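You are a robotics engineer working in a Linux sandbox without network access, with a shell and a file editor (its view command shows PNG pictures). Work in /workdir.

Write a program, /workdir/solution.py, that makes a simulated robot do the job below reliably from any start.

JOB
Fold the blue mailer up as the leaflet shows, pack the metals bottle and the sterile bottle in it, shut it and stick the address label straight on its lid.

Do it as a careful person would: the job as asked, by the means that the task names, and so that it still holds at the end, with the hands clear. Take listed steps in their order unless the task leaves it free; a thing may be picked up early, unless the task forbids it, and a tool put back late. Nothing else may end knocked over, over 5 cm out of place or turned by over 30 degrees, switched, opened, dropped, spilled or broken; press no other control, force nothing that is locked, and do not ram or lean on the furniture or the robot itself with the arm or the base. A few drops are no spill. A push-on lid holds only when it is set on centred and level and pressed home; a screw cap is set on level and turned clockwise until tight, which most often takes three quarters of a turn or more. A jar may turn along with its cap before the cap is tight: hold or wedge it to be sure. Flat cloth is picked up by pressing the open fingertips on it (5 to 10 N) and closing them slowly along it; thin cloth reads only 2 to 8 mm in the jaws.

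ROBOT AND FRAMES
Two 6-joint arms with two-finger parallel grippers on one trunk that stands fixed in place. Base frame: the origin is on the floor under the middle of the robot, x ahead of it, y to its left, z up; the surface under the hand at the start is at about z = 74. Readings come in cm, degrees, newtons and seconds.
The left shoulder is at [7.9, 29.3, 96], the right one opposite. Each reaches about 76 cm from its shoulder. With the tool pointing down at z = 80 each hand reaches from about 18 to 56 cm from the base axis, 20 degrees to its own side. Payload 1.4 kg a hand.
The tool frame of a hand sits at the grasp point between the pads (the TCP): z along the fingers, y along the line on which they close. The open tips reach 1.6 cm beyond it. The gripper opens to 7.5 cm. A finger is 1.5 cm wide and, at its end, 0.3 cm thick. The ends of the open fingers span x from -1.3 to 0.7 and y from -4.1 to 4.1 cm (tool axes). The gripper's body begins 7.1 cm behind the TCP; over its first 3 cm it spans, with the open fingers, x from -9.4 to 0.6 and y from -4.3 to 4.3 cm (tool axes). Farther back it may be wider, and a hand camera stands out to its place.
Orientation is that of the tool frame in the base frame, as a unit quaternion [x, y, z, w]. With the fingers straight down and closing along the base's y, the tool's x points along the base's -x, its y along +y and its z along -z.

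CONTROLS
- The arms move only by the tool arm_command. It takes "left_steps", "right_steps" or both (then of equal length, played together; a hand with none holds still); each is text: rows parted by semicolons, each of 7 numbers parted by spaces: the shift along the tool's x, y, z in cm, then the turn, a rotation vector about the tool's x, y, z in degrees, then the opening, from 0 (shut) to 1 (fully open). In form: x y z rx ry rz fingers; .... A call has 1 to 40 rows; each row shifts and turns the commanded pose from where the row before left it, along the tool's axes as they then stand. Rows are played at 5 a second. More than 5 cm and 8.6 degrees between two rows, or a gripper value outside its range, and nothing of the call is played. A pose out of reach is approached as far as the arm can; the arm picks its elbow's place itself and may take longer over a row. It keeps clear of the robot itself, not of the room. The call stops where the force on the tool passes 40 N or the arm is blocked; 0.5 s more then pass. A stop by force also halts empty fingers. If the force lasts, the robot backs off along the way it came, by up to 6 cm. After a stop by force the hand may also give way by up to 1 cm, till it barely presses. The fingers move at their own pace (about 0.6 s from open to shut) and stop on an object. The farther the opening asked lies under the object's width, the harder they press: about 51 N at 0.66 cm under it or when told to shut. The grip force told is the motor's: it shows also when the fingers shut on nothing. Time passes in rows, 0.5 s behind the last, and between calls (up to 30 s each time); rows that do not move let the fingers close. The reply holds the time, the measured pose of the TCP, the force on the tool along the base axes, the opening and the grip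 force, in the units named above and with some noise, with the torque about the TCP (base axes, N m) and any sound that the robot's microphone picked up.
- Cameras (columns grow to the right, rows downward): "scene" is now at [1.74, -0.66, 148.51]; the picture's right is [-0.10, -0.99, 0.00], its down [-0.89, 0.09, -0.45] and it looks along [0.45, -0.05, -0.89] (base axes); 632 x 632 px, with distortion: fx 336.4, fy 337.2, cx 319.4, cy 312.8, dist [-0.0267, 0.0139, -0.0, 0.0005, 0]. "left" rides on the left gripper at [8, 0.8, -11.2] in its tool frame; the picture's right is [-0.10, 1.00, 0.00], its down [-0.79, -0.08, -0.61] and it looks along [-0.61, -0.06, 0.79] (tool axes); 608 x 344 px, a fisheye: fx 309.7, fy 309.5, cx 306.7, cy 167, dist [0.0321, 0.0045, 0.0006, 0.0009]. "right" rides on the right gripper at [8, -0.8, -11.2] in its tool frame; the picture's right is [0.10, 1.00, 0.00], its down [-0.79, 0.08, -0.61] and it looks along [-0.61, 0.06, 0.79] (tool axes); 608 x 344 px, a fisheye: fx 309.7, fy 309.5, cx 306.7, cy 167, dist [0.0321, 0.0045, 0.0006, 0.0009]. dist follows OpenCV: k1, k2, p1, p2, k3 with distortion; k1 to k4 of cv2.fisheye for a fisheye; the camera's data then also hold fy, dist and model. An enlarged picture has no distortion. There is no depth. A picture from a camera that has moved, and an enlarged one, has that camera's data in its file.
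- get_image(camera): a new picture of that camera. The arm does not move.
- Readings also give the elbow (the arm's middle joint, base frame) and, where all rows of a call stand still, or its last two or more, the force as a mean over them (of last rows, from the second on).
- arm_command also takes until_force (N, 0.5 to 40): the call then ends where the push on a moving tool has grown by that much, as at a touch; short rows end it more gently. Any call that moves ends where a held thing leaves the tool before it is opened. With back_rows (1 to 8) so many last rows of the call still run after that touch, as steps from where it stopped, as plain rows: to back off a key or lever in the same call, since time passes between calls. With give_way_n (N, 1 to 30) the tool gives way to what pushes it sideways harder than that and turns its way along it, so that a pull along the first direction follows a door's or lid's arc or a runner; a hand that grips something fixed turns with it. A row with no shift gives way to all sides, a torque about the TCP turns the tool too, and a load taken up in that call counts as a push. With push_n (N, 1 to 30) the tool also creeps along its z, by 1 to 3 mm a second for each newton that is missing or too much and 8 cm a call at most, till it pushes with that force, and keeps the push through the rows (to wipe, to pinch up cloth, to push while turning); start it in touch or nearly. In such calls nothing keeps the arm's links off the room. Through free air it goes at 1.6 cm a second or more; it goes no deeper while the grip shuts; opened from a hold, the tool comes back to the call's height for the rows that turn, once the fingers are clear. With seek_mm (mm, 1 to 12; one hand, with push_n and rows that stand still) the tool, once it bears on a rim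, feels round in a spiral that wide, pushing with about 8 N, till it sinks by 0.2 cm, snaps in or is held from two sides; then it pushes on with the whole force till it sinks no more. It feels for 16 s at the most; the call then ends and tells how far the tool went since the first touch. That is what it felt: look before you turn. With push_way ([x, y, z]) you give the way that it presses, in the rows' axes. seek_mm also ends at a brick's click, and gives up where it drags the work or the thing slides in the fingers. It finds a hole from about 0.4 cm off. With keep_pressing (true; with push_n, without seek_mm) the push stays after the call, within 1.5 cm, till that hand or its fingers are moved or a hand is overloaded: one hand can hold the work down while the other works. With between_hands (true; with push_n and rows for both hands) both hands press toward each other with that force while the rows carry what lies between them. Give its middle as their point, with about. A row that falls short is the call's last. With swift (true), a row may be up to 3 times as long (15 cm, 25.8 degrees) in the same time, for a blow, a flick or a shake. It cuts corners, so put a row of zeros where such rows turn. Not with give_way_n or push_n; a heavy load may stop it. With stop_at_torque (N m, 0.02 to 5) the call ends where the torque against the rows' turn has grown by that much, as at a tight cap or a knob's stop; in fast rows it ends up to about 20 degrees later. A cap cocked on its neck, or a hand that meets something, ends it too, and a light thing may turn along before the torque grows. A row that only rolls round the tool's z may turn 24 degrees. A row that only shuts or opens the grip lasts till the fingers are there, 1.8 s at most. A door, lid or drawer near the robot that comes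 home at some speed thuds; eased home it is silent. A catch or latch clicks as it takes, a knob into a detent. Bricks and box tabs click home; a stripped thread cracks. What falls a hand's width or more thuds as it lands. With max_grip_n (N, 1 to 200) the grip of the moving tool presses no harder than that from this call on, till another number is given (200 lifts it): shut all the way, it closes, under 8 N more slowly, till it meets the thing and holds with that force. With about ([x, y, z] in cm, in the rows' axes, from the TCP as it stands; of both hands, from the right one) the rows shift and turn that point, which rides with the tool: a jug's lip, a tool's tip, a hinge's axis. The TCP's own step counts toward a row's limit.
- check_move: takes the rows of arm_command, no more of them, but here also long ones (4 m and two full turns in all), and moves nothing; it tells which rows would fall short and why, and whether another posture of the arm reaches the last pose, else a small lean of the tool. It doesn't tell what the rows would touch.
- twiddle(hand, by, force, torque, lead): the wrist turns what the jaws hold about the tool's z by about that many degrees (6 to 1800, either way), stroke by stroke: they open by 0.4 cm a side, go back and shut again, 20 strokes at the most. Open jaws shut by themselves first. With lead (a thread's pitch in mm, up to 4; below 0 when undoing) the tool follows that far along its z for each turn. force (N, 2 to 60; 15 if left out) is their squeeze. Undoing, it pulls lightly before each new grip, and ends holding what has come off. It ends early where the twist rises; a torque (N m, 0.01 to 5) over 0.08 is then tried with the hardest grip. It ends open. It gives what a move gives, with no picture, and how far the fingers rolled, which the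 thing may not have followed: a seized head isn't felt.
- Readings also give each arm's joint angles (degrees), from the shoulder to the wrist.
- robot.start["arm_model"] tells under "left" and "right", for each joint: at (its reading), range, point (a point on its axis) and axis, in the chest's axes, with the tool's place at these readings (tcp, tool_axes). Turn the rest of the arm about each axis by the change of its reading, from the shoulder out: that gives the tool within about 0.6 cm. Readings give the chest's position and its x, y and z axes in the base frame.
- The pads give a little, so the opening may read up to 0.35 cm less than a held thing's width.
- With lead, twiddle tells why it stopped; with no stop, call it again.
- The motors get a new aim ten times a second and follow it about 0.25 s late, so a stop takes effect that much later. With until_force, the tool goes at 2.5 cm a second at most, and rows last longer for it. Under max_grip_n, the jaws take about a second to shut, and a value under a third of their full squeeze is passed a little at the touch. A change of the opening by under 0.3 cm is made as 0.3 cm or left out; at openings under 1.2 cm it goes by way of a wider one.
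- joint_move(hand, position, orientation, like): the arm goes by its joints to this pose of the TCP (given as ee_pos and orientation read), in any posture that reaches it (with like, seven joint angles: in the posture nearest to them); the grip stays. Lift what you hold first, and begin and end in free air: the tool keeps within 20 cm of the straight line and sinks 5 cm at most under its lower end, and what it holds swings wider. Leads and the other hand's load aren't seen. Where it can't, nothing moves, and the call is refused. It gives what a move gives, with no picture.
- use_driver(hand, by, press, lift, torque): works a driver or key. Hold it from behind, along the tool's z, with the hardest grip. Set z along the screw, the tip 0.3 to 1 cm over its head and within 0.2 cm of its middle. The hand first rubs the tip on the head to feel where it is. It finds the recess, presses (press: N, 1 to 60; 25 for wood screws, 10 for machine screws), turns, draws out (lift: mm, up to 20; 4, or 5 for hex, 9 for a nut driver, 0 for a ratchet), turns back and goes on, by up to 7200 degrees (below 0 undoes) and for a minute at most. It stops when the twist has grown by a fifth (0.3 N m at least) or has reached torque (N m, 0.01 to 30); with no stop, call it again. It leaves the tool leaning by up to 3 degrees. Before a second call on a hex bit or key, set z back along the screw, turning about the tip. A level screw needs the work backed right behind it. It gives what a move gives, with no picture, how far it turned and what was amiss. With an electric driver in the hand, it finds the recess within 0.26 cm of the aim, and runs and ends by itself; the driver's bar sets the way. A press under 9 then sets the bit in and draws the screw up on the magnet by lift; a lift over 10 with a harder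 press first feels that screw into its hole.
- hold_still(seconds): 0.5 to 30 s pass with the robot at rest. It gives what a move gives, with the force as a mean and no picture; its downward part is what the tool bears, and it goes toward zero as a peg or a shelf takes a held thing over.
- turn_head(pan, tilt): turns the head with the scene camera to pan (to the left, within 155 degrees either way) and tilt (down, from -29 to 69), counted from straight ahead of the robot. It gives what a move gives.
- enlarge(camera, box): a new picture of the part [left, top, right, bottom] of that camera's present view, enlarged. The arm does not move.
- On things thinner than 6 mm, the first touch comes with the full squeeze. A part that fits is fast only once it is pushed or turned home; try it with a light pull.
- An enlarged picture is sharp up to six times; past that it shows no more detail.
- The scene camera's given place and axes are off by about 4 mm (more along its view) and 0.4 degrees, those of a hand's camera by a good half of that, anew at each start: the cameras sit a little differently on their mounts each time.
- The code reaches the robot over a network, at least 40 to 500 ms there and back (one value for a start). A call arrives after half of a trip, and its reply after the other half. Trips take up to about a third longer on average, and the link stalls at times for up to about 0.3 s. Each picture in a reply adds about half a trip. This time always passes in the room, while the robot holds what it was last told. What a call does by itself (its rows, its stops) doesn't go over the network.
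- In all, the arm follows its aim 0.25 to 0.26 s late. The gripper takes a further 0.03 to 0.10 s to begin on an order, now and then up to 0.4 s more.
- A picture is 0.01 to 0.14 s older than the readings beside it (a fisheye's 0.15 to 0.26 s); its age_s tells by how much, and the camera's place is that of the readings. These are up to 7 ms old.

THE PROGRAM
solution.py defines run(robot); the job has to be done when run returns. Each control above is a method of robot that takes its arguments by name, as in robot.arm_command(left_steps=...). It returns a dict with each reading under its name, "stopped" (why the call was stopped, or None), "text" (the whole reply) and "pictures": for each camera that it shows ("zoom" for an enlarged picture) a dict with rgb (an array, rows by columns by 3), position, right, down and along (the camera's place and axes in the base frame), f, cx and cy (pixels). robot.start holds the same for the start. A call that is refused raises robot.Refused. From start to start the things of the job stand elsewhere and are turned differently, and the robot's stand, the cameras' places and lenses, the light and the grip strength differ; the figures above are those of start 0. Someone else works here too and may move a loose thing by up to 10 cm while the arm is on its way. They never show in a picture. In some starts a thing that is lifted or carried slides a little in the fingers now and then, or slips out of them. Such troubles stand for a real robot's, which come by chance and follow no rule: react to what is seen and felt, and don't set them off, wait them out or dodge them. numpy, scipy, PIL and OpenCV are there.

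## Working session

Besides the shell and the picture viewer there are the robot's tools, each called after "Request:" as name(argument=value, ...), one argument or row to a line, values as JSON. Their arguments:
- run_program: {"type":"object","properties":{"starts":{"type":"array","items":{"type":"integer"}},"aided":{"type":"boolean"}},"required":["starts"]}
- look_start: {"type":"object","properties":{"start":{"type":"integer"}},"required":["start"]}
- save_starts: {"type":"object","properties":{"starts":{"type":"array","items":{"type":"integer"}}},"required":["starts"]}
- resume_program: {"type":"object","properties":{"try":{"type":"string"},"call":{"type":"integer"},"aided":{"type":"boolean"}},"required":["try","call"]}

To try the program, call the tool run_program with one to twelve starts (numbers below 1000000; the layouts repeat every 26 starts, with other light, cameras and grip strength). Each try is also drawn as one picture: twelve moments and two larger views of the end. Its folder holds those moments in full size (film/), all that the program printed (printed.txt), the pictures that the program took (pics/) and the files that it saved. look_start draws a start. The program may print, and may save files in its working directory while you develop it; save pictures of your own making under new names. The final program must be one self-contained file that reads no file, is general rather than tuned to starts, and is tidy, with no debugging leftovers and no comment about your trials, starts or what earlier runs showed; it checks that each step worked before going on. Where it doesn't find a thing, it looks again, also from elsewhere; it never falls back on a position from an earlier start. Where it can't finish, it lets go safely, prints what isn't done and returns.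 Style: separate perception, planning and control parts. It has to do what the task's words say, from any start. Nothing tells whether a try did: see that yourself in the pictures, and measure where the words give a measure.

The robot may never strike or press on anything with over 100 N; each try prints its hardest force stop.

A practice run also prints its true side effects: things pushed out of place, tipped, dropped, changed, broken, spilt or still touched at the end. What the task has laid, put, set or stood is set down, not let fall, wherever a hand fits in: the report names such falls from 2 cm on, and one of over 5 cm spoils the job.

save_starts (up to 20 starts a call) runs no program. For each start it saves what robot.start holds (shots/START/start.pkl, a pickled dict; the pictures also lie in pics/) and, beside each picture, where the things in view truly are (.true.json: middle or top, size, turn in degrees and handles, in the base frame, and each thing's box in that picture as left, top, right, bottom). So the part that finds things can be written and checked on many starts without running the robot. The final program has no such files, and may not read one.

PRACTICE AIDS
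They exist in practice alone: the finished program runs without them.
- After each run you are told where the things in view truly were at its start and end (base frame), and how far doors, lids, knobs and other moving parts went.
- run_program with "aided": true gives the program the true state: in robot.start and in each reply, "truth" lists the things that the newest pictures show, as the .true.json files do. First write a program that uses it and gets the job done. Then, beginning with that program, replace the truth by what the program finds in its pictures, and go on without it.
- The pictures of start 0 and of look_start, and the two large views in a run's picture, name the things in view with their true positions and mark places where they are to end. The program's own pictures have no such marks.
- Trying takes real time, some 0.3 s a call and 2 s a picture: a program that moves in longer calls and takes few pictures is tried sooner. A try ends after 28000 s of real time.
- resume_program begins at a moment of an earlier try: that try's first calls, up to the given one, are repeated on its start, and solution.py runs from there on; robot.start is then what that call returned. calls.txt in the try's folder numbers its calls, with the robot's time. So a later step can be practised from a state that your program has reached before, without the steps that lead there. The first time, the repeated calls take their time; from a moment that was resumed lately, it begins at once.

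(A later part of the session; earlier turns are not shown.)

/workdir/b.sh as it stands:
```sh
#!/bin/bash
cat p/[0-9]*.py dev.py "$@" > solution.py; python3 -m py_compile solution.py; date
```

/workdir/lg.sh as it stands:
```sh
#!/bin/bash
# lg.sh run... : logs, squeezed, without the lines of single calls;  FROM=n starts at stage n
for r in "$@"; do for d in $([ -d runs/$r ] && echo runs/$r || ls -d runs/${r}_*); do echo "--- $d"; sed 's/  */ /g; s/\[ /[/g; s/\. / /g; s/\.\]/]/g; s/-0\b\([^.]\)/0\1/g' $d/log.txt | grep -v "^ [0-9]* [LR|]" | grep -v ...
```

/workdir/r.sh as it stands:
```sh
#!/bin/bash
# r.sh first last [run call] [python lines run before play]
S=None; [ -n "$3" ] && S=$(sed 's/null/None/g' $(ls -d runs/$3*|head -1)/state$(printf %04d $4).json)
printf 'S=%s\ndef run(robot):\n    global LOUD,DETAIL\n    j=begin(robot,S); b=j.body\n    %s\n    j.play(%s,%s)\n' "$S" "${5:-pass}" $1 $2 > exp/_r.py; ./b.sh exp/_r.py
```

```bash
cd /workdir && cat dj.sh dt.sh m.py full.sh; ls runs/120_start12 | head -30; ./dj.sh 120_start12 478 519 'lid|tuck|wing'
```

```text
#!/bin/bash
# dj.sh run_startN from to [creases regex]: single calls with the aims (b.joints)
sed 's/  */ /g; s/\[ /[/g; s/\. / /g; s/\.\]/]/g; s/ \]/]/g; s/-0\b\([^.]\)/0\1/g' runs/$1/log.txt | python3 -c "
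import sys,re
keep=re.compile('${4:-XXX}'); on=False
for l in sys.stdin:
    m=re.match(r' (\d+) [LR|]',l)
    if m:
        on=$2<=int(m[1])<=$3
        if on: print('\n'+re.sub('${5:-XXX}'+r'\[.*?F\[.*?\] ','',' '.join(w for w in l.split() if not re.match(r'\w+=',w) or (keep.match(w) and '?' not in w))),end='')
    elif on and l.startswith(' aim'): print(' ~'+re.match(r' aim (\[.*?\])',l)[1],end='')
print()"
#!/bin/bash
# dt.sh run_startN from to [creases regex]: the lines of single calls
sed 's/  */ /g; s/\[ /[/g; s/\. / /g; s/\.\]/]/g; s/ \]/]/g; s/-0\b\([^.]\)/0\1/g' runs/$1/log.txt | grep "^ [0-9]* [LR|]" | awk -v a=$2 -v b=$3 '$1>=a && $1<=b' | python3 -c "
import sys,re
keep=re.compile('${4:-XXX}')
for l in sys.stdin:
    print(' '.join(w for w in l.split() if not re.match(r'\w+=',w) or (keep.match(w) and '?' not in w)))"
#!/usr/bin/env python3
# m.py 'run:call:first:last[:python]' ...   one solution.py for several resume points, told apart by the robot's time
import sys,glob,json,re,subprocess
out='SPECS=[]\n'
for i,spec in enumerate(sys.argv[1:]):
    run,call,first,last,*code=spec.split(':',4); call=int(call)
    d=sorted(glob.glob(f'runs/{run}')+glob.glob(f'runs/{run}_*'))[0]
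    S=json.load(open(f'{d}/state{call:04d}.json'))
    t=[float(l.split()[1]) for l in open(d+'/calls.txt') if l.split()[0]==str(call)][0]
    out+=f'def spec{i}(j,b):\n    global LOUD,DETAIL,LIMIT\n    {(code or ["pass"])[0]}\n    j.play({first},{last})\nSPECS.append(({t},{S!r},spec{i}))\n'
out+='''def run(robot):
    t,S,f=min(SPECS,key=lambda s:abs(s[0]-robot.start['time']))
    j=begin(robot,S); j.body.n0=j.body.n
    try: f(j,j.body)
    except Limit: print('LIMIT #%d'%j.body.n)
'''
open('exp/_r.py','w').write(out); subprocess.run(['./b.sh','exp/_r.py'])
#!/bin/bash
./r.sh 0 9 "" "" "DETAIL=('raise_side','lock_side','push_round','pinch_wing','hold_lid','let_go_of_wing','let_go_of_lid','shut','carry','take_label','lay_label','rub_label','prise','slide','tow','pin','unpin','withdraw','travel','shift'); j.on=('',); b.joints=True"
calls.txt
film
film.png
log.txt
look0009.pkl
look0024.pkl
look0036.pkl
look0039.pkl
look0067.pkl
look0097.pkl
look0109.pkl
look0120.pkl
look0131.pkl
look0142.pkl
look0153.pkl
look0182.pkl
look0210.pkl
look0220.pkl
look0249.pkl
look0259.pkl
look0283.pkl
look0293.pkl
look0331.pkl
look0369.pkl
look0426.pkl
look0436.pkl
look0468.pkl
look0478.pkl
look0519.pkl
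look0532.pkl

479 R[16.8 5.4 9.3]5.9/0 <62 F[-1 -5 0] | [0 -0.1] 0 ~[16.8 5.4 9.5]
481 R[6.7 5.5 9.3]5.9/0 <72 F[2 1 2] | [0 -0.1] 0 ~[6.6 5.4 9.5]
482 R[6.6 5.3 9.5]0.1/51 <72 F[-1 2 0] | [0 -0.3] 0 ~[6.6 5.4 9.5]
483 L[-7.6 10.1 22.3]0.0/40 <58 F[1 -8 -1] R[6.6 5.3 9.5]0.1/51 <72 F[1 3 0] | [-0.1 -0.4] 0 ~[-7.5 10.1 22.4]
484 L[-3.8 8.2 17.7]0.0/39 <55 F[-1 -6 0] R[6.6 5.2 9.5]0.1/51 <72 F[0 2 0] | [-0.1 -0.4] 0 ~[-3.5 8.1 17.4]
485 L[-3.7 6.5 18.1]0.0/40 <55 F[-1 8 0] R[6.5 5.2 9.5]0.1/51 <72 F[-1 2 0] | [-0.1 -0.4] 0 ~[-3.5 6.5 18.4]
486 L[-3.6 5.4 18.5]0.0/40 <55 F[-2 7 -1] R[6.3 4.8 9.7]0.1/51 <73 F[-1 3 -2] | [-0.4 -1] 1 tuck=5 ~[-3.5 5.2 18.5]
487 L[-3.6 4.5 18.3]0.0/39 <55 F[-1 8 1] R[6.2 4.4 9.6]0.1/51 <73 F[-1 1 -3] | [-0.4 -1.8] 2 tuck=10 ~[-3.5 4.2 18.3]
488 L[-3.6 3.8 17.8]0.0/39 <54 F[-1 8 2] R[6.1 4.1 9.5]0.1/51 <73 F[-1 1 -2] | [-0.6 -2.3] 3 tuck=13 ~[-3.5 3.4 17.6]
489 L[-3.8 3.1 15.9]0.0/39 <52 F[-1 9 1] R[5.7 3.2 9.7]0.1/51 <74 F[0 -1 -4] | [-0.9 -3.6] 5 tuck=2 ~[-3.5 2.8 16.7]
490 L[-4.5 4.1 13]0.0/39 <45 F[0 6 0] R[5.8 3.5 9.5]0.1/51 <73 F[0 1 -2] | [-0.8 -3.1] 4 tuck=6 ~[-3.5 2.9 14.8]
491 L[-7.5 4.1 22.3]0.0/39 <53 F[3 -7 -2] R[5.8 4 9.6]0.1/51 <73 F[0 2 -1] | [-1 -2.3] 3 ~[-7.5 4.2 22.4]
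492 L[-17.4 12.5 10.2]5.5/0 <62 F[3 -7 0] R[5.8 4.1 9.7]0.1/51 <73 F[0 2 -3] | [-0.9 -2.2] 3 ~[-17.2 12.5 10.4]
493 L[-11.3 11.4 9]5.5/0 <62 F[-2 6 0] R[5.9 4.1 9.7]0.1/51 <73 F[-1 2 -2] | [-0.9 -2.1] 3 ~[-11.2 11.5 9.4]
494 L[-11.1 8.8 9.1]5.5/0 <62 F[-1 6 -2] R[5.9 4.1 9.7]0.1/51 <73 F[-1 2 -2] | [-0.9 -2.1] 3 ~[-11.2 8.8 9.4]
495 L[-10.5 6.2 9.4]5.5/0 <63 F[-3 5 -1] R[5.9 4.1 9.7]0.1/51 <73 F[0 2 -2] | [-0.9 -2.1] 3 ~[-10.5 6.5 9.5]
496 L[-9.1 6.7 9.5]5.5/0 <68 F[-5 1 3] R[6.3 4.3 9.6]0.1/51 <73 F[3 1 -1] | [-0.2 -1.8] 2 ~[-8.4 5.7 9.5]
497 L[-6.7 6.1 10.1]2.6/0 <74 F[-6 5 -1] R[6.4 4.2 9.6]0.1/52 <73 F[3 1 -2] | [-0.1 -1.9] 2 ~[-6.9 5.1 9.5]
498 L[-6.7 5.4 9.3]0.0/38 <72 F[-2 4 -1] R[6.4 4.3 9.7]0.1/50 <73 F[-1 1 -2] | [-0.2 -1.6] 2 ~[-6.6 5.2 9.5]
499 L[-6.7 5.4 9.3]0.0/38 <72 F[-1 5 -2] R[6.5 5.5 9.5]6.0/0 <72 F[1 -3 1] | [-0.2 -1.6] 1 ~[6.6 5.4 9.5]
500 L[-6.6 5.4 9.3]0.0/38 <72 F[-3 4 -1] R[16.7 5.2 9.2]6.0/0 <62 F[-1 1 -2] | [-0.2 -1.6] 1 ~[16.8 5.4 9.5]
501 L[-6.6 5.4 9.3]0.0/38 <72 F[-2 3 -1] R[17.1 12.8 11.6]5.4/0 <62 F[-1 -2 -1] | [-0.2 -1.6] 1 ~[17.2 12.5 10.4]
502 L[-6.6 5.3 9.3]0.0/38 <72 F[-2 3 -2] R[11.3 11.5 9]5.4/0 <61 F[1 7 -2] | [-0.2 -1.6] 1 ~[11.2 11.5 9.4]
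503 L[-6.6 5.3 9.3]0.0/38 <72 F[-1 3 -1] R[11.3 8.8 9]5.4/0 <62 F[0 7 -1] | [-0.2 -1.6] 1 ~[11.2 8.8 9.4]
504 L[-6.6 5.3 9.3]0.0/38 <72 F[-2 3 -1] R[10.1 5.8 9.5]5.4/0 <63 F[1 5 -1] | [-0.7 -2.6] -4 ~[10.5 6.5 9.5]
505 L[-6.6 5.3 9.3]0.0/38 <72 F[-1 3 -1] R[7.5 6.4 10.3]4.6/0 <72 F[1 0 2] | [-0.8 -2.9] -6 ~[7.9 5.5 9.5]
506 L[-6.6 5.3 9.3]0.0/38 <72 F[-2 2 -1] R[7.2 6.3 9.8]2.6/0 <72 F[2 1 2] | [-0.8 -2.9] -6 ~[6.9 5.1 9.5]
507 L[-6.6 5.3 9.3]0.0/38 <72 F[-1 3 -1] R[7 6 9.6]2.6/0 <72 F[0 0 1] | [-0.8 -2.9] -6 ~[6.9 5.1 9.5]
508 L[-6.6 5.3 9.3]0.0/38 <72 F[-2 3 -1] R[7 5.7 9.3]2.6/0 <71 F[1 -1 1] | [-0.8 -2.9] -6 ~[6.9 5.1 9.5]
509 L[-6.6 5.3 9.3]0.0/38 <72 F[0 2 -1] R[7.1 5 9.1]2.6/0 <71 F[0 -1 1] | [-0.8 -2.9] -6 ~[6.9 5.1 9.5]
510 L[-6.6 5.3 9.3]0.0/38 <72 F[-1 2 -2] R[6.3 6.1 10.2]0.0/39 <73 F[1 -3 2] | [-0.8 -2.9] -6 ~[6.6 5.2 9.5]
511 L[-6.6 5.3 9.3]0.0/38 <72 F[-2 2 -1] R[7.3 6.4 9.8]2.6/0 <72 F[0 -5 0] | [-0.8 -2.9] -6 ~[7.5 5.6 9.5]
512 L[-6.5 5.2 9.3]0.0/38 <72 F[-1 3 -1] R[11.2 6.4 9.2]5.5/0 <67 F[-1 4 -2] | [-0.8 -2.9] -6 ~[11.3 6.6 9.5]
513 L[-6.5 5.2 9.3]0.0/38 <72 F[-2 3 -1] R[17.1 6.5 11.3]5.5/0 <67 F[-1 0 -2] | [-0.8 -2.9] -6 ~[17.3 6.6 11.5]
514 L[-7.2 6.4 10]2.6/0 <73 F[2 -4 1] R[17.2 6.5 11.4]5.5/0 <67 F[-2 0 -3] | [-0.7 -3.2] -4 ~[-7.5 5.6 9.5]
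515 L[-11.3 6.7 9.4]5.5/0 <67 F[3 -5 1] R[17.2 6.6 11.4]5.5/0 <67 F[-1 0 -2] | [-0.7 -3.3] -4 ~[-11.3 6.6 9.5]
516 L[-17.3 6.7 11.3]5.5/0 <66 F[0 1 -1] R[17.3 6.6 11.5]5.5/0 <67 F[-1 1 -2] | [-0.7 -3.3] -4 ~[-17.3 6.6 11.5]
517 R[17.3 6.7 11.5]5.5/0 <67 F[-1 -1 -3] | [-0.7 -3.3] -4 ~[-26.2 -8 17]
518 | [-0.7 -3.3] -4 ~[25.8 -9.1 17]
```

```bash
cd /workdir && ./dj.sh 120_start9 606 623 'lid|tuck|wing'; ./dj.sh 120_start1 470 492 'lid|tuck|wing'; grep -n "^PANELS" -A22 p/10_geometry.py
```

```text
607 R[16.8 5.3 9.3]5.8/0 <62 F[-1 -3 0] | [0.3 0.1] 0 ~[16.8 5.4 9.5]
609 R[6.7 5.9 9.7]5.8/0 <72 F[2 0 2] | [0.3 0.1] 0 ~[6.6 5.4 9.5]
610 R[6.7 5.7 9.5]0.1/60 <72 F[0 0 2] | [0.2 0.1] 0 ~[6.6 5.4 9.5]
611 L[-7.2 10.3 23.1]0.0/42 <57 F[1 -3 -2] R[6.6 5.7 9.5]0.1/60 <72 F[1 1 2] | [0.1 0.1] 0 ~[-7.5 10.3 22.3]
612 L[-3.5 8.3 16.7]0.0/42 <56 F[-2 7 -1] R[6.6 5.7 9.5]0.1/60 <72 F[1 0 2] | [0.1 0.1] 0 ~[-3.5 8.3 17.3]
613 L[-3.4 6.8 17.7]0.0/41 <55 F[-1 7 0] R[6.6 5.7 9.5]0.1/60 <72 F[1 1 4] | [0.1 0.1] 0 ~[-3.5 6.7 18.4]
614 L[-3.6 6.1 18.3]0.0/41 <55 F[-2 8 0] R[6.4 5.4 9.5]0.1/60 <72 F[1 -1 1] | [-0.2 -0.3] 1 tuck=6 ~[-3.5 5.8 18.6]
615 L[-3.7 5.1 18.4]0.0/41 <55 F[-2 8 0] R[6.3 5 9.5]0.1/60 <73 F[2 -2 3] | [-0.3 -1] 2 tuck=10 ~[-3.5 4.8 18.4]
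616 L[-3.7 4.2 18.3]0.0/41 <55 F[-3 9 2] R[6.3 4.9 9.5]0.1/60 <73 F[2 -2 3] | [-0.3 -1.1] 2 tuck=22 ~[-3.5 3.8 17.9]
617 L[-3.5 3.1 17.5]0.0/42 <55 F[-3 7 2] R[6.3 4.9 9.5]0.1/60 <73 F[2 -2 3] | [-0.3 -1.1] 2 tuck=52 ~[-3.5 3.4 17.4]
618 L[-3.5 2.5 16]0.0/42 <51 F[-2 6 3] R[6.3 4.9 9.5]0.1/60 <73 F[2 -2 3] | [-0.4 -1] 2 tuck=87 ~[-3.5 2.9 16.1]
619 L[-3.6 3.1 15.3]0.0/42 <50 F[-3 4 5] R[6.3 5.4 9.5]0.1/60 <72 F[0 -1 4] | [-0.4 -0.7] 1 lid=5 tuck=100 ~[-3.5 3 15]
620 L[-3.5 3.3 14.5]0.0/42 <48 F[-2 2 5] R[6.3 5.5 9.5]0.1/59 <72 F[1 1 3] | [-0.4 -0.7] 0 lid=6 tuck=127 ~[-3.5 3.1 14.6]
621 L[-7.5 4.3 22.1]0.0/41 <54 F[1 -7 0] R[6.3 5.5 9.5]0.1/60 <72 F[1 -1 3] | [-0.4 -0.7] 0 lid=5 tuck=65 ~[-7.5 4.4 22.4]
622 L[-17.2 12.3 10]5.5/0 <62 F[1 -6 1] R[6.3 5.5 9.5]0.1/60 <72 F[1 -1 2] | [-0.4 -0.6] 0 lid=4 tuck=65 ~[-17.2 12.6 10.3]
623 L[-11.1 11.4 8.7]5.5/0 <62 F[-1 6 -1] R[6.3 5.4 9.5]0.1/60 <72 F[0 0 2] | [-0.4 -0.6] 0 lid=4 tuck=65 ~[-11.2 11.6 9.3]

471 R[16.7 5.9 9.4]6.0/0 <62 F[-1 -6 1] | [0.3 0.1] 0 lid=-5 ~[16.8 5.8 9.5]
473 R[6.6 5.7 9.3]6.0/0 <72 F[1 0 2] | [0.3 0.1] 0 lid=-5 ~[6.6 5.8 9.5]
474 R[6.5 6.1 9.5]0.1/55 <72 F[0 -1 0] | [0.3 0.3] 0 lid=-5 ~[6.6 5.8 9.5]
475 L[-7.5 11.4 22.7]0.0/42 <59 F[-1 -3 -1] R[6.5 6.2 9.7]0.1/56 <72 F[0 -1 0] | [0.2 0.5] 0 lid=-5 ~[-7.5 11.5 21.9]
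476 L[-3.6 9.4 16.6]0.0/42 <55 F[-1 -4 1] R[6.4 6.2 9.7]0.1/55 <72 F[0 0 0] | [0.2 0.5] 0 lid=-5 ~[-3.5 9.5 16.9]
477 L[-3.6 7.9 17.8]0.0/42 <55 F[0 7 0] R[6.4 6.3 9.7]0.1/55 <72 F[-1 0 -1] | [0.1 0.6] 0 lid=-5 ~[-3.5 7.9 18.2]
478 L[-3.7 7 18.3]0.0/42 <55 F[-1 10 0] R[6.2 6.1 9.9]0.1/55 <73 F[1 -1 -2] | [-0.1 0.2] 1 lid=-5 tuck=5 ~[-3.5 6.6 18.5]
479 L[-3.8 6.1 18.3]0.0/42 <55 F[-2 9 0] R[6.2 5.7 9.9]0.1/55 <73 F[0 -2 -2] | [-0.2 -0.3] 2 lid=-5 tuck=10 ~[-3.5 5.6 18.3]
480 L[-3.9 5.5 18.2]0.0/42 <55 F[-2 10 1] R[6.1 5.5 9.8]0.1/55 <73 F[1 -3 -3] | [-0.3 -0.8] 3 lid=-5 tuck=13 ~[-3.5 5 18]
481 L[-3.5 5 17.4]0.0/42 <54 F[-2 11 2] R[5.7 4.9 9.9]0.1/55 <73 F[1 -5 -2] | [-0.6 -1.7] 4 lid=-5 tuck=10 ~[-3.5 4.4 17.5]
482 L[-3.6 4.4 16.3]0.0/42 <51 F[-1 10 2] R[5.5 4.4 10]0.1/55 <74 F[1 -5 -2] | [-0.9 -2.5] 5 lid=-5 ~[-3.5 3.9 16.6]
483 L[-3.6 4.6 15.4]0.0/42 <49 F[-1 10 2] R[5.7 4.5 9.5]0.1/55 <73 F[1 -5 -3] | [-0.4 -2.3] 5 lid=-5 tuck=11 ~[-3.5 3.8 15.1]
484 L[-3.7 4.7 15.1]0.0/42 <48 F[0 8 4] R[5.7 4.5 9.5]0.1/55 <72 F[1 -5 -3] | [-0.4 -2.2] 4 lid=-5 tuck=14 ~[-3.5 4 14.7]
485 L[-7.4 5.4 22.2]0.0/42 <54 F[1 -7 -2] R[5.9 5.5 10.1]0.1/55 <74 F[1 -1 -2] | [-0.6 -0.6] 3 lid=-5 ~[-7.5 5.5 22.6]
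486 L[-17.1 12.6 9.3]5.5/0 <62 F[2 -7 0] R[5.9 5.6 10.2]0.1/55 <74 F[0 -1 -2] | [-0.6 -0.5] 2 lid=-5 ~[-17.2 12.9 9.7]
487 L[-11.3 11.7 8.4]5.5/0 <62 F[-1 6 0] R[5.9 5.7 10.2]0.1/55 <74 F[0 -1 -2] | [-0.6 -0.4] 2 lid=-5 ~[-11.2 11.9 8.7]
488 L[-11.3 9.2 8.6]5.5/0 <62 F[-2 6 -2] R[5.9 5.7 10.2]0.1/55 <74 F[0 0 -1] | [-0.6 -0.3] 2 lid=-5 ~[-11.2 9.2 9.1]
489 L[-10.9 7.3 9.3]5.5/0 <62 F[-3 7 -1] R[5.9 5.7 10.3]0.1/55 <74 F[1 -2 -1] | [-0.5 -0.4] 3 lid=-5 ~[-10.5 6.9 9.3]
490 L[-9.9 7.2 9.2]5.5/0 <66 F[-6 5 -3] R[6.2 5.5 10.1]0.1/55 <74 F[4 -2 -1] | [0 -0.8] 3 lid=-5 ~[-9 6.2 9.4]
491 L[-8.8 7.1 9.3]4.5/0 <70 F[-9 8 -1] R[6.7 5.5 10.1]0.1/55 <74 F[7 -3 -1] | [0.5 -0.8] 3 lid=-5 ~[-7.9 5.9 9.4]
492 L[-8.3 6.5 9.2]2.6/0 <71 F[-9 6 -3] R[7.1 5.8 10]0.1/55 <73 F[8 -1 -1] | [0.9 -0.4] 2 lid=-5 ~[-6.9 5.6 9.5]
144:PANELS = _panel_table()
145-FLAT_PICTURE = _flat_picture()
146-SCATTER = {name: _scatter(panel[3]) for name, panel in PANELS.items()}
147-CARD = 0.16
148-BOTTLE = 3.4
149-FEEDER_TOP = 7.5
150-LID_TOP = 5.1
151-LABEL_PLACE = 2.0
152-FACING = -90.0
153-
154-
155-def grid(*ranges):
156-    return np.array(list(itertools.product(*ranges)), float)
157-
158-
159-class Frame:
160-    """The place and heading of a thing on the table; places in it are (u, v, w), with w counted from the table."""
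161-
162-    def __init__(self, x, y, yaw):
163-        self.origin = np.array([x, y, TABLE])
164-        self.yaw = yaw
165-        self.axes = rot(Z, yaw)
166-
```

View /workdir/runs/120_start12/film.png

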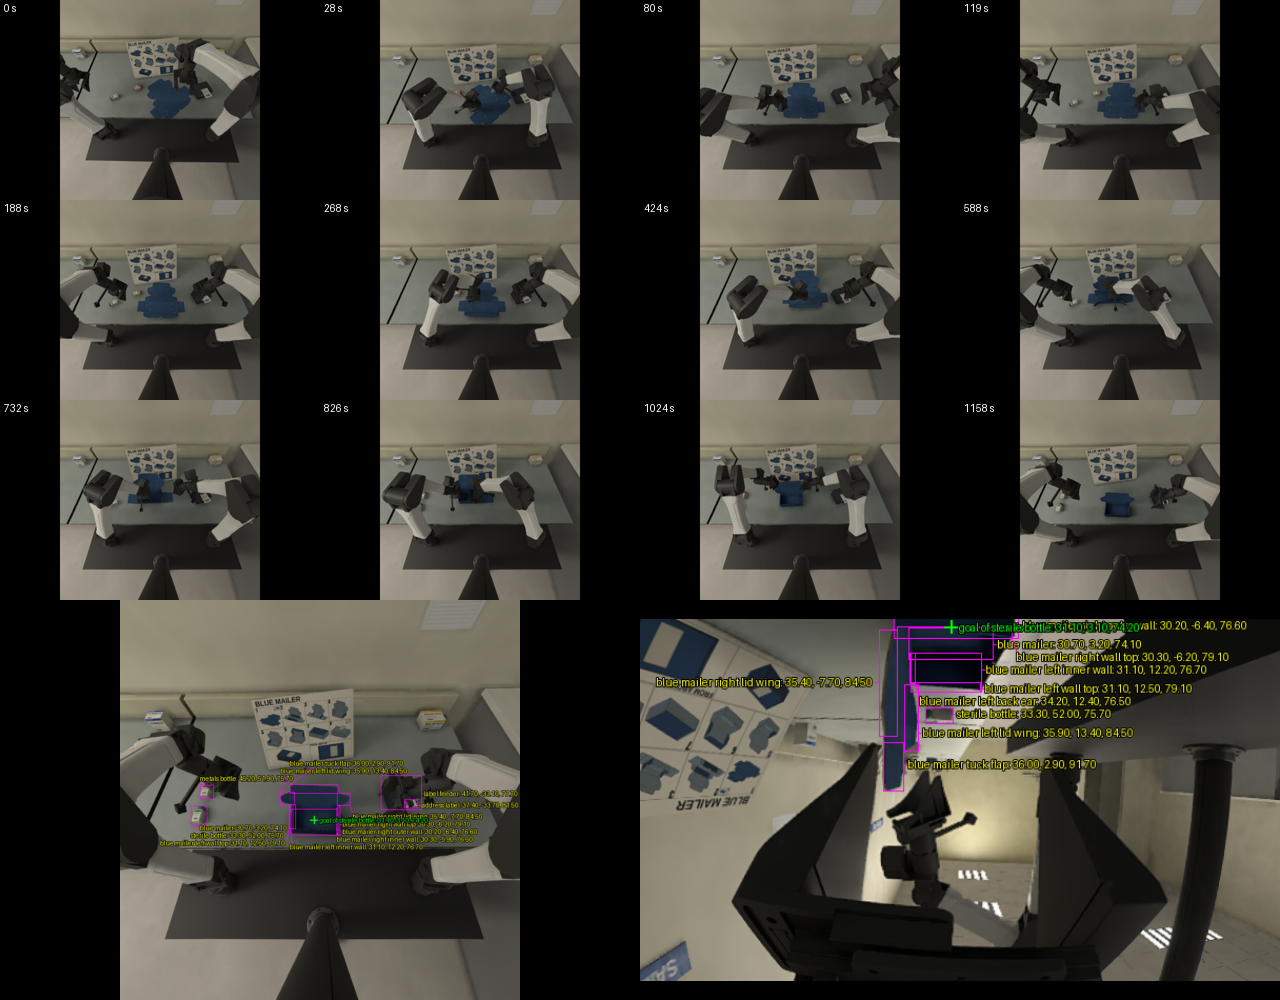

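```bash
cd /workdir && ./dj.sh 120_start9 733 764 'lid|tuck' R; ./dj.sh 120_start9 782 812 'lid|tuck' R
```

```text
734 | [0.3 0] 0 tuck=61 ~[10.2 9 5.4]
736 | [0.3 -0.3] -1 tuck=61 ~[2.2 6 3.4]
737 | [0.3 -0.3] -1 tuck=61 ~[2.2 6 2.4]
738 | [0.3 -0.3] -1 tuck=61 ~[2 6.3 3.1]
739 | [0.3 -0.3] -1 tuck=61 ~[2 6.3 3.2]
740 L[4.6 6.6 23.6]4.9/0 <33 F[-1 -1 -2] | [0.3 -0.3] -1 tuck=61 ~[4.3 6.6 22.9]
741 L[4.7 6.6 20.2]4.9/0 <33 F[0 1 2] | [0.3 -0.3] -1 tuck=61 ~[4.3 6.6 19.9]
742 L[4.5 1.9 16]4.9/0 <32 F[2 6 1] | [0.3 -0.4] -1 lid=12 tuck=80 ~[4.3 1.4 16.1]
743 L[4 -1.4 12.1]5.5/0 <30 F[1 0 3] | [0.1 -2.6] -6 lid=9 tuck=65 ~[4.3 -1.6 12.1]
744 L[4.1 -0.9 10.3]6.3/0 <30 F[0 0 1] | [0.1 -2.6] -6 lid=9 tuck=65 ~[4.3 -1.4 10.3]
745 L[4.1 -0.2 9.4]6.6/0 <30 F[-2 -4 0] | [0.1 -2.6] -6 lid=9 tuck=65 ~[4.3 -0.8 9.4]
746 L[4.3 0 9.5]6.6/0 <31 F[-2 -5 0] | [0.1 -2.6] -6 lid=9 tuck=65 ~[4.3 -0.8 9.4]
747 L[4.4 0.1 9.5]6.6/0 <31 F[-3 -4 0] | [0.1 -2.6] -6 lid=9 tuck=65 ~[4.3 -0.8 9.4]
748 L[4.3 0.1 9.1]6.6/0 <30 F[-2 -5 1] | [0.1 -2.6] -6 lid=9 tuck=70 ~[4.3 -0.3 8.7]
749 L[4.3 -0.6 8.1]6.2/1 <30 F[2 4 3] | [0.4 -2.3] -4 lid=18 tuck=81 ~[4.3 -0.9 7.8]
750 L[4.8 -0.9 7.7]5.5/0 <33 F[1 3 3] | [0.6 -2.3] 1 lid=20 tuck=90 ~[4.3 -1.6 6.8]
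751 L[4.8 -1 7.7]5.5/0 <32 F[1 2 4] | [0.6 -2.3] 1 lid=20 tuck=90 ~[4.3 -1.6 6.8]
752 L[4.8 -1.1 7.6]5.5/0 <33 F[2 2 6] | [0.6 -2.3] 1 lid=20 tuck=90 ~[4.3 -1.6 6.8]
753 L[4.8 -1.3 7.2]5.2/1 <34 F[-2 -2 8] | [0.6 -2.2] 1 lid=27 tuck=90 ~[4.3 -1.9 6]
754 L[4.8 -1.2 7.1]5.2/0 <34 F[-2 -2 10] | [0.6 -2.2] 0 lid=29 tuck=90 ~[4.3 -1.9 6]
755 L[4.8 -1.2 7]5.2/1 <34 F[-1 -1 9] | [0.6 -2.2] 0 lid=30 tuck=90 ~[4.3 -1.9 6]
756 L[4.7 0.1 7.9]5.2/1 <34 F[-1 -3 6] | [0.2 -1.3] -1 lid=22 tuck=87 ~[4.3 -2.3 6.2]
757 L[4.8 0 8.3]6.2/1 <32 F[-2 -3 9] | [0.2 -1.2] -1 lid=15 tuck=87 ~[4.3 -3 6.2]
758 L[4.8 -0.2 8.4]7.5/0 <32 F[-2 -2 13] | [0.2 -1.2] -1 lid=16 tuck=87 ~[4.3 -3.8 5.8]
759 L[4.9 0.5 8.3]7.5/0 <32 F[-2 -2 14] | [0.2 -1.1] -1 lid=25 tuck=87 ~[4.3 -3.8 5.5]
760 L[5 0.4 8.3]7.5/0 <32 F[0 1 20] | [0.2 -1.1] -1 lid=26 tuck=87 ~[4.3 -3.8 5.4]
761 L[4.3 -4.2 10.8]7.5/0 <30 F[0 0 -2] | [-0.8 -3.9] -16 lid=14 tuck=65 ~[4.3 -3.8 11.4]
762 L[4.3 -4.3 10.9]7.5/0 <30 F[0 1 -2] | [-0.8 -3.9] -16 lid=14 tuck=65 ~[10 9.4 6.2]
763 | [-3.5 -5.4] -6 lid=14 tuck=65 ~[-26.3 -5.9 17]
764 | [-3.5 -5.4] -6 lid=14 tuck=65 ~[25.7 -8 17]

782 | [0.3 0] 0 lid=9 tuck=50 ~[2.3 6 2.4]
783 | [0.3 0] 0 lid=9 tuck=50 ~[2 6.3 3.3]
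784 | [0.3 0] 0 lid=9 tuck=50 ~[2 6.5 3.3]
785 L[4.3 5.1 22.8]5.0/0 <32 F[-1 0 2] | [0.3 0] 0 lid=9 tuck=50 ~[4.3 5 22.6]
786 L[4.4 5 19.6]5.0/0 <32 F[-1 1 2] | [0.3 0] 0 lid=9 tuck=50 ~[4.3 5 19.6]
787 L[4.4 1.7 16.1]5.0/0 <32 F[1 5 0] | [0.3 0] 0 lid=19 tuck=65 ~[4.3 1.6 16.4]
788 L[4.6 -1.3 12.9]5.4/0 <31 F[0 1 3] | [0.3 0] 0 lid=29 tuck=86 ~[4.3 -1.7 12.4]
789 L[4.6 -1.5 12.5]5.4/0 <31 F[-1 -1 2] | [0.3 0] 0 lid=26 tuck=65 ~[4.3 -1.7 12.4]
790 L[3.9 -0.6 10.4]6.3/0 <30 F[1 0 2] | [-0.1 -1.4] -4 lid=14 tuck=65 ~[4.3 -1.3 10.3]
791 L[4 -0.6 10.4]6.3/0 <30 F[0 0 2] | [-0.1 -1.4] -4 lid=14 tuck=65 ~[4.3 -1.3 10.3]
792 L[4.1 -0.8 10.3]6.3/0 <30 F[0 0 2] | [-0.1 -1.4] -4 lid=14 tuck=65 ~[4.3 -1.3 10.3]
793 L[4 -0.5 9.3]6.3/0 <30 F[-1 -4 0] | [-0.1 -1.4] -4 lid=14 tuck=65 ~[4.3 -0.7 9.4]
794 L[4.5 0.5 9]6.6/0 <30 F[-1 -4 1] | [-0.1 -1.4] -4 lid=14 tuck=65 ~[4.3 -0.2 8.7]
795 L[4.5 0.5 8.9]6.6/0 <30 F[0 -4 0] | [-0.1 -1.4] -4 lid=14 tuck=65 ~[4.3 -0.2 8.7]
796 L[4.4 0.2 8.8]6.6/0 <30 F[-1 -5 -1] | [-0.1 -1.4] -4 lid=14 tuck=65 ~[4.3 -0.2 8.7]
797 L[4.3 -1.1 7.7]6.2/0 <30 F[0 4 1] | [0 -1.5] -4 lid=24 tuck=72 ~[4.3 -0.8 7.8]
798 L[4.6 -1 7.5]5.4/1 <32 F[1 3 1] | [0.1 -1.5] -1 lid=28 tuck=77 ~[4.3 -1.5 6.8]
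799 L[4.6 -1.1 7.4]5.4/1 <32 F[1 3 0] | [0.1 -1.5] -1 lid=28 tuck=78 ~[4.3 -1.5 6.8]
800 L[4.6 -1.1 7.4]5.4/1 <32 F[0 3 2] | [0.1 -1.5] -1 lid=28 tuck=78 ~[4.3 -1.5 6.8]
801 L[4.6 -0.8 7.2]5.0/1 <34 F[0 0 2] | [0 -1.5] -1 lid=31 tuck=84 ~[4.3 -1.8 6]
802 L[4.6 -0.9 7]5.0/1 <33 F[-1 1 4] | [0 -1.5] -1 lid=32 tuck=84 ~[4.3 -1.8 6] ~[2 6.5 3.3]
803 L[4.6 -0.9 6.9]5.0/0 <34 F[-1 -1 6] | [0 -1.5] -1 lid=32 tuck=85 ~[4.3 -1.8 6]
804 L[4.6 -0.9 6.9]5.0/1 <34 F[-1 -1 7] | [0 -1.5] -1 lid=32 tuck=85 ~[4.3 -1.8 6]
805 L[4.3 0.1 7.7]5.0/2 <32 F[0 -2 4] | [-0.3 -1.1] 0 lid=25 tuck=84 ~[4.3 -2.2 6.2]
806 L[4.4 0 8.1]6.2/1 <32 F[-1 -3 8] | [-0.5 -0.9] -1 lid=19 tuck=83 ~[4.3 -2.9 6.2]
807 L[4.5 -0.4 8.1]7.5/1 <31 F[-4 -4 13] | [-0.5 -0.9] -1 lid=18 tuck=83 ~[4.3 -3.6 5.8]
808 L[4.4 0.5 8]7.5/1 <31 F[2 -2 13] | [-0.4 -0.8] -1 lid=29 tuck=83 ~[4.3 -3.7 5.5]
809 L[4.5 0.6 8.1]7.5/1 <31 F[-1 0 16] | [-0.5 -0.8] -1 lid=30 tuck=83 ~[4.3 -3.7 5.4]
810 L[4.4 -3.9 11.4]7.5/0 <31 F[-1 0 -3] | [-0.6 -3.7] -12 lid=16 tuck=65 ~[4.3 -3.7 11.4]
811 L[4.4 -4 11.4]7.5/0 <31 F[-1 0 -3] | [-0.6 -3.7] -12 lid=16 tuck=65 ~[9.9 9.4 6.3]
812 | [-2.4 -4.7] -4 lid=16 tuck=65 ~[-25.4 -7.5 17]
```

```bash
cd /workdir && sed -n 60,143p p/10_geometry.py; grep -n "^class Aim" -A42 p/10_geometry.py
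```

```text
    return Rotation.from_rotvec(np.radians(rotvec)).as_matrix()


def rotvec_of(matrix):
    return np.degrees(Rotation.from_matrix(matrix).as_rotvec())


def angle_about(axis, a, b):
    """The signed angle that turns a to b, seen along the axis."""
    return np.degrees(np.arctan2(axis @ np.cross(a, b), a @ b - (a @ axis) * (b @ axis)))


def attitude(hand, inward=0.0, forward=0.0, roll=0.0):
    """Tool axes in (u, v, w), mirrored for the two hands.

    With all angles zero the fingers point down, the jaws close along u and the camera faces the robot. Roll
    turns the camera to the hand's outer side; then the fingers swing toward the middle and toward the lid.
    """
    side = SIDE[hand]
    down = np.column_stack([-Y, -X, -Z])
    return rot(X, forward) @ rot(Y, side * inward) @ rot(Z, side * roll) @ down


def _mirrored(half):
    return half + [(-u, v) for u, v in half[::-1]]


def _panel_table():
    """Name -> (parent, a point of the crease, the flat direction away from the crease, outline).

    The base and the back wall have no parent: the blank rests on the crease between them, and may tip about it.
    """
    notch = [(-1.1, -10.3), (-.75, -9.5), (0, -9.2), (.75, -9.5), (1.1, -10.3)]
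    tuck = [(8.35, 20.64), (8.35, 22.9), (8.15, 23.8), (7.7, 24.5), (7.0, 24.95), (6.1, 25.1)]
    table = {
        'base': (None, (0, 5.3), (0, -1), _mirrored([(9.58, -5.3), (9.58, 5.3)])),
        'front': ('base', (0, -5.3), (0, -1), notch + _mirrored([(9.4, -10.3), (9.4, -5.3)])),
        'back': (None, (0, 5.3), (0, 1), _mirrored([(9.4, 5.3), (9.4, 10.3)])),
        'lid': ('back', (0, 10.3), (0, 1), _mirrored([(8.78, 10.3), (8.78, 20.64)])),
        'tuck': ('lid', (0, 20.64), (0, 1), _mirrored(tuck)),
    }
    ear = [(9.35, 5.45), (13.9, 5.45), (14.3, 5.9), (14.3, 8.6), (11.8, 10.05), (9.35, 10.15)]
    wing = [(8.76, 10.4), (10, 10.85), (11.5, 12.4), (12.95, 14.9), (12.95, 18.7), (8.76, 20.2)]
    for hand, s in SIDE.items():
        parts = {
            'front ear': ('front', 9.35, [(u, -v) for u, v in ear]),
            'back ear': ('back', 9.35, ear),
            'outer': ('base', 9.58, [(9.58, -5.4), (14.58, -5.4), (14.58, 5.4), (9.58, 5.4)]),
            'top': (hand + ' outer', 14.58, [(14.58, -5.1), (15.06, -5.1), (15.06, 5.1), (14.58, 5.1)]),
            'inner': (hand + ' top', 15.06, [(15.06, -5.1), (19.97, -4.8), (19.97, 4.8), (15.06, 5.1)]),
            'wing': ('lid', 8.76, wing),
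        }
        for name, (parent, crease, outline) in parts.items():
            table[hand + ' ' + name] = (parent, (s * crease, 0), (s, 0), [(s * u, v) for u, v in outline])
    return table


def _scatter(outline, step=1.0):
    """Points all over a flat outline."""
    corners = np.array(outline, np.float32)
    inside = [point for point in itertools.product(*map(np.arange, corners.min(0) + step / 2, corners.max(0), (step, step)))
              if cv2.pointPolygonTest(corners, tuple(map(float, point)), False) > 0]
    rim = [np.linspace(a, b, int(np.linalg.norm(b - a) / step) + 2) for a, b in zip(corners, np.roll(corners, -1, 0))]
    return np.vstack(rim + inside)


def _flat_picture():
    picture = np.full((800, 900), -1, np.int16)
    for number, panel in enumerate(PANELS.values()):
        cv2.fillPoly(picture, [np.round((np.array(panel[3]) + (22, 12)) * 20).astype(np.int32)], number)
    return picture


def panel_at(flat_points):
    """The number of the panel at each point (u, v) of the flat blank; -1 where there is no card."""
    column, row = np.clip(np.round((flat_points + (22, 12)) * 20), 0, (899, 799)).astype(int).T
    return FLAT_PICTURE[row, column]


def lineage(name):
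    """A panel and those on which it hangs."""
    return [] if name is None else [name] + lineage(PANELS[name][0])


367:class Aim:
368-    """A place for the point midway between the fingertips, with the tool's axes and the jaws' gap.
369-
370-    The tool is to exert the force push and, about that point, the torque twist (N cm).
371-    """
372-
373-    def __init__(self, tip, axes, gap=None, push=(0, 0, 0), twist=(0, 0, 0)):
374-        self.tip, self.axes, self.gap = np.asarray(tip, float), axes, gap
375-        self.push, self.twist = np.asarray(push, float), np.asarray(twist, float)
376-
377-    @property
378-    def tcp(self):
379-        return self.tip - TIP * self.axes[:, 2]
380-
381-    def but(self, shift=(0, 0, 0), gap=None, push=(0, 0, 0)):
382-        """This aim, shifted, and with no force unless one is given."""
383-        return Aim(self.tip + shift, self.axes, self.gap if gap is None else gap, push)
384-
385-    def with_gap(self, gap):
386-        return Aim(self.tip, self.axes, gap, self.push, self.twist)
387-
388-    def toward(self, other, part):
389-        def mix(name):
390-            return getattr(self, name) * (1 - part) + getattr(other, name) * part
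391-
392-        axes = self.axes @ turn_of(part * rotvec_of(self.axes.T @ other.axes))
393-        return Aim(mix('tip'), axes, mix('gap'), mix('push'), mix('twist'))
```

```bash
cd /workdir && ls -d runs/119*; ./lg.sh $(basename $(ls -d runs/119* | head -1)) | head -20; ./dj.sh $(basename $(ls -d runs/119* | head -1)) 748 790 'lid|tuck' R; ls runs/120_start9/state07* runs/120_start1/state06[0-4]*
```

```text
runs/119_start0
--- runs/119_start0
== 8 shutting the lid
 side#709 lid=-1(2) tuck=48(54)
 tow#709-716 right -> [44 2 -88]
 look#719 (43.8 2.1 -88)d[-0.5 -0.6]0 ov0.96 
 shut#719-744 left
 look#747 (41.0 2.8 -87)d[-0.6 -0.5]-1 ov0.96 lid=34 tuck=66(87) LW=103(92) 
 side#750 lid=34(32) tuck=66(60)
 shut#750-775 left
 look#778 (40.6 2.8 -88)d[-0.5 -0.6]-1 ov0.96 lid=91(47) LW=103(92) 
 side#781 lid=91(88) tuck=88?(78)
 done #781 t0 cpu9
== 9 sticking the label on
 label#786 exp [40.8 -36.5 260 ] 7.5 seen [40.5 -36.4 262 ] true [41.4, -35.8, 81.5] -98.0 0 on box [39.2 -1.8 7.5] -11
 find#786 label [41 -36 262] d [-0.9 -0.6] 0
 take_label#786-793 (np.float64(-10.0), np.float64(45.0))
 label#795 exp [40.5 -36.4 262 ] 7.5 seen None true [41.3, 2.1, 84.9] -87.0 26 on box [1.3 0.1 10.9] 0
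 label#798 exp [40.8 0.8 -87.8] 10.4 seen [39.8 0.9 -87.2] true [41.0, 1.5, 84.2] -87.0 27 on box [1.9 -0.2 10.2] 0
 label#800 exp [40.8 0.8 -87.8] 10.4 seen [40.1 0.9 -87.8] true [41.1, 1.5, 84.2] -87.0 27 on box [1.9 -0.1 10.2] 0
 look#819 (40.6 3.2 -88)d[-0.6 -0.5]-1 ov0.97 LW=103(92) 

748 | [-0.5 0.6] 1 lid=34 tuck=66 ~[22 0 17]
751 | [-0.5 0.6] 1 lid=34 tuck=66 ~[10.2 9 5.4]
753 | [-0.5 0.5] 0 lid=34 tuck=66 ~[2.3 6 3.4]
754 | [-0.6 0.3] 0 lid=34 tuck=66 ~[2.3 6 2.4]
755 | [-0.6 0.3] 0 lid=34 tuck=66 ~[2 6.4 3.2]
756 | [-0.6 0.3] 0 lid=34 tuck=66 ~[2 6.4 3.2]
757 L[4.7 -0.6 20.2]5.0/0 <31 F[-1 -1 -2] | [-0.6 0.3] 0 lid=34 tuck=66 ~[4.3 -0.4 19.5]
758 L[4.6 -0.5 16.7]5.0/0 <30 F[1 -1 2] | [-0.6 0.3] 0 lid=34 tuck=66 ~[4.3 -0.4 16.5]
759 L[4.4 -0.8 13.9]5.0/0 <30 F[0 -1 2] | [-0.6 0.3] 0 lid=34 tuck=66 ~[4.3 -0.7 13.9]
760 L[4.4 -1.5 12]5.6/0 <30 F[0 -2 2] | [-0.5 0.4] 0 lid=41 tuck=74 ~[4.3 -1.4 11.9]
761 L[4.3 -1.3 10.4]6.3/0 <30 F[1 -1 2] | [-0.6 0.4] 0 lid=47 tuck=90 ~[4.3 -1.3 10.3]
762 L[4.3 -0.6 9.3]6.3/1 <30 F[-2 -5 2] | [-0.5 0.4] 0 lid=51 tuck=113 ~[4.3 -0.7 9.4]
763 L[4.1 -0.4 9]6.3/2 <30 F[2 0 3] | [-0.5 0.4] 0 lid=53 tuck=115 ~[4.3 -0.2 8.8]
764 L[4.1 -1.4 7.2]5.8/1 <30 F[3 0 1] | [-0.6 0.4] 0 lid=66 tuck=115 ~[4.3 -0.9 7.9]
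765 L[4.1 -1.3 7.2]5.8/1 <30 F[2 -1 0] | [-0.6 0.4] 0 lid=66 tuck=115 ~[4.3 -0.9 7.9]
766 L[4.1 -1.3 7.5]5.8/3 <30 F[1 -1 0] | [-0.6 0.4] 0 lid=65 tuck=115 ~[4.3 -0.9 7.9]
767 L[4.2 -1.8 6.8]5.2/2 <32 F[2 -2 0] | [-0.6 0.4] 0 lid=70 tuck=115 ~[4.3 -1.5 6.9]
768 L[4.2 -2 6.3]5.2/2 <32 F[-1 -6 3] | [-0.6 0.4] 0 lid=74 tuck=115 ~[4.3 -1.8 6.1]
769 L[4.4 -2.1 6.4]6.0/1 <31 F[-2 -2 1] | [-0.6 0.4] 0 lid=68 tuck=103 ~[4.3 -2.8 6.3]
770 L[4.3 -2.3 6.5]7.0/1 <30 F[-3 -3 2] | [-0.6 0.4] 0 lid=68 tuck=102 ~[4.3 -3.5 6.3]
771 L[4.3 -2.7 5.8]7.5/0 <29 F[-2 -3 3] | [-0.6 0.4] 0 lid=80 tuck=98 ~[4.3 -3.9 6]
772 L[4.3 -2.7 5.2]7.5/0 <29 F[-2 -4 3] | [-0.7 0.3] 0 lid=91 tuck=88 ~[4.3 -3.9 5.5]
773 L[4.4 -2.5 5.4]7.5/0 <29 F[2 -1 8] | [-0.7 0.3] 0 lid=91 tuck=88 ~[4.3 -3.9 5.4]
774 L[4.3 -4 11.3]7.5/0 <30 F[0 1 -2] | [-0.6 0.1] 0 lid=91 tuck=88 ~[4.3 -3.9 11.4]
775 L[4.3 -4 11.4]7.5/0 <30 F[0 0 -2] | [-0.6 0.1] 0 lid=91 tuck=88 ~[10 9.6 6.2]
776 | [-0.6 0.1] 0 lid=91 tuck=88 ~[-26.4 -6.6 17]
777 | [-0.6 0.1] 0 lid=91 ~[25.5 -9.4 17]
779 | [-0.6 0.5] 1 lid=91 ~[22 0 17]
runs/120_start1/state0600.json
runs/120_start1/state0601.json
runs/120_start1/state0602.json
runs/120_start1/state0618.json
runs/120_start1/state0619.json
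runs/120_start1/state0620.json
runs/120_start1/state0623.json
runs/120_start1/state0633.json
runs/120_start9/state0710.json
runs/120_start9/state0711.json
runs/120_start9/state0712.json
runs/120_start9/state0728.json
runs/120_start9/state0729.json
runs/120_start9/state0730.json
runs/120_start9/state0733.json
runs/120_start9/state0765.json
runs/120_start9/state0768.json
runs/120_start9/state0778.json
```

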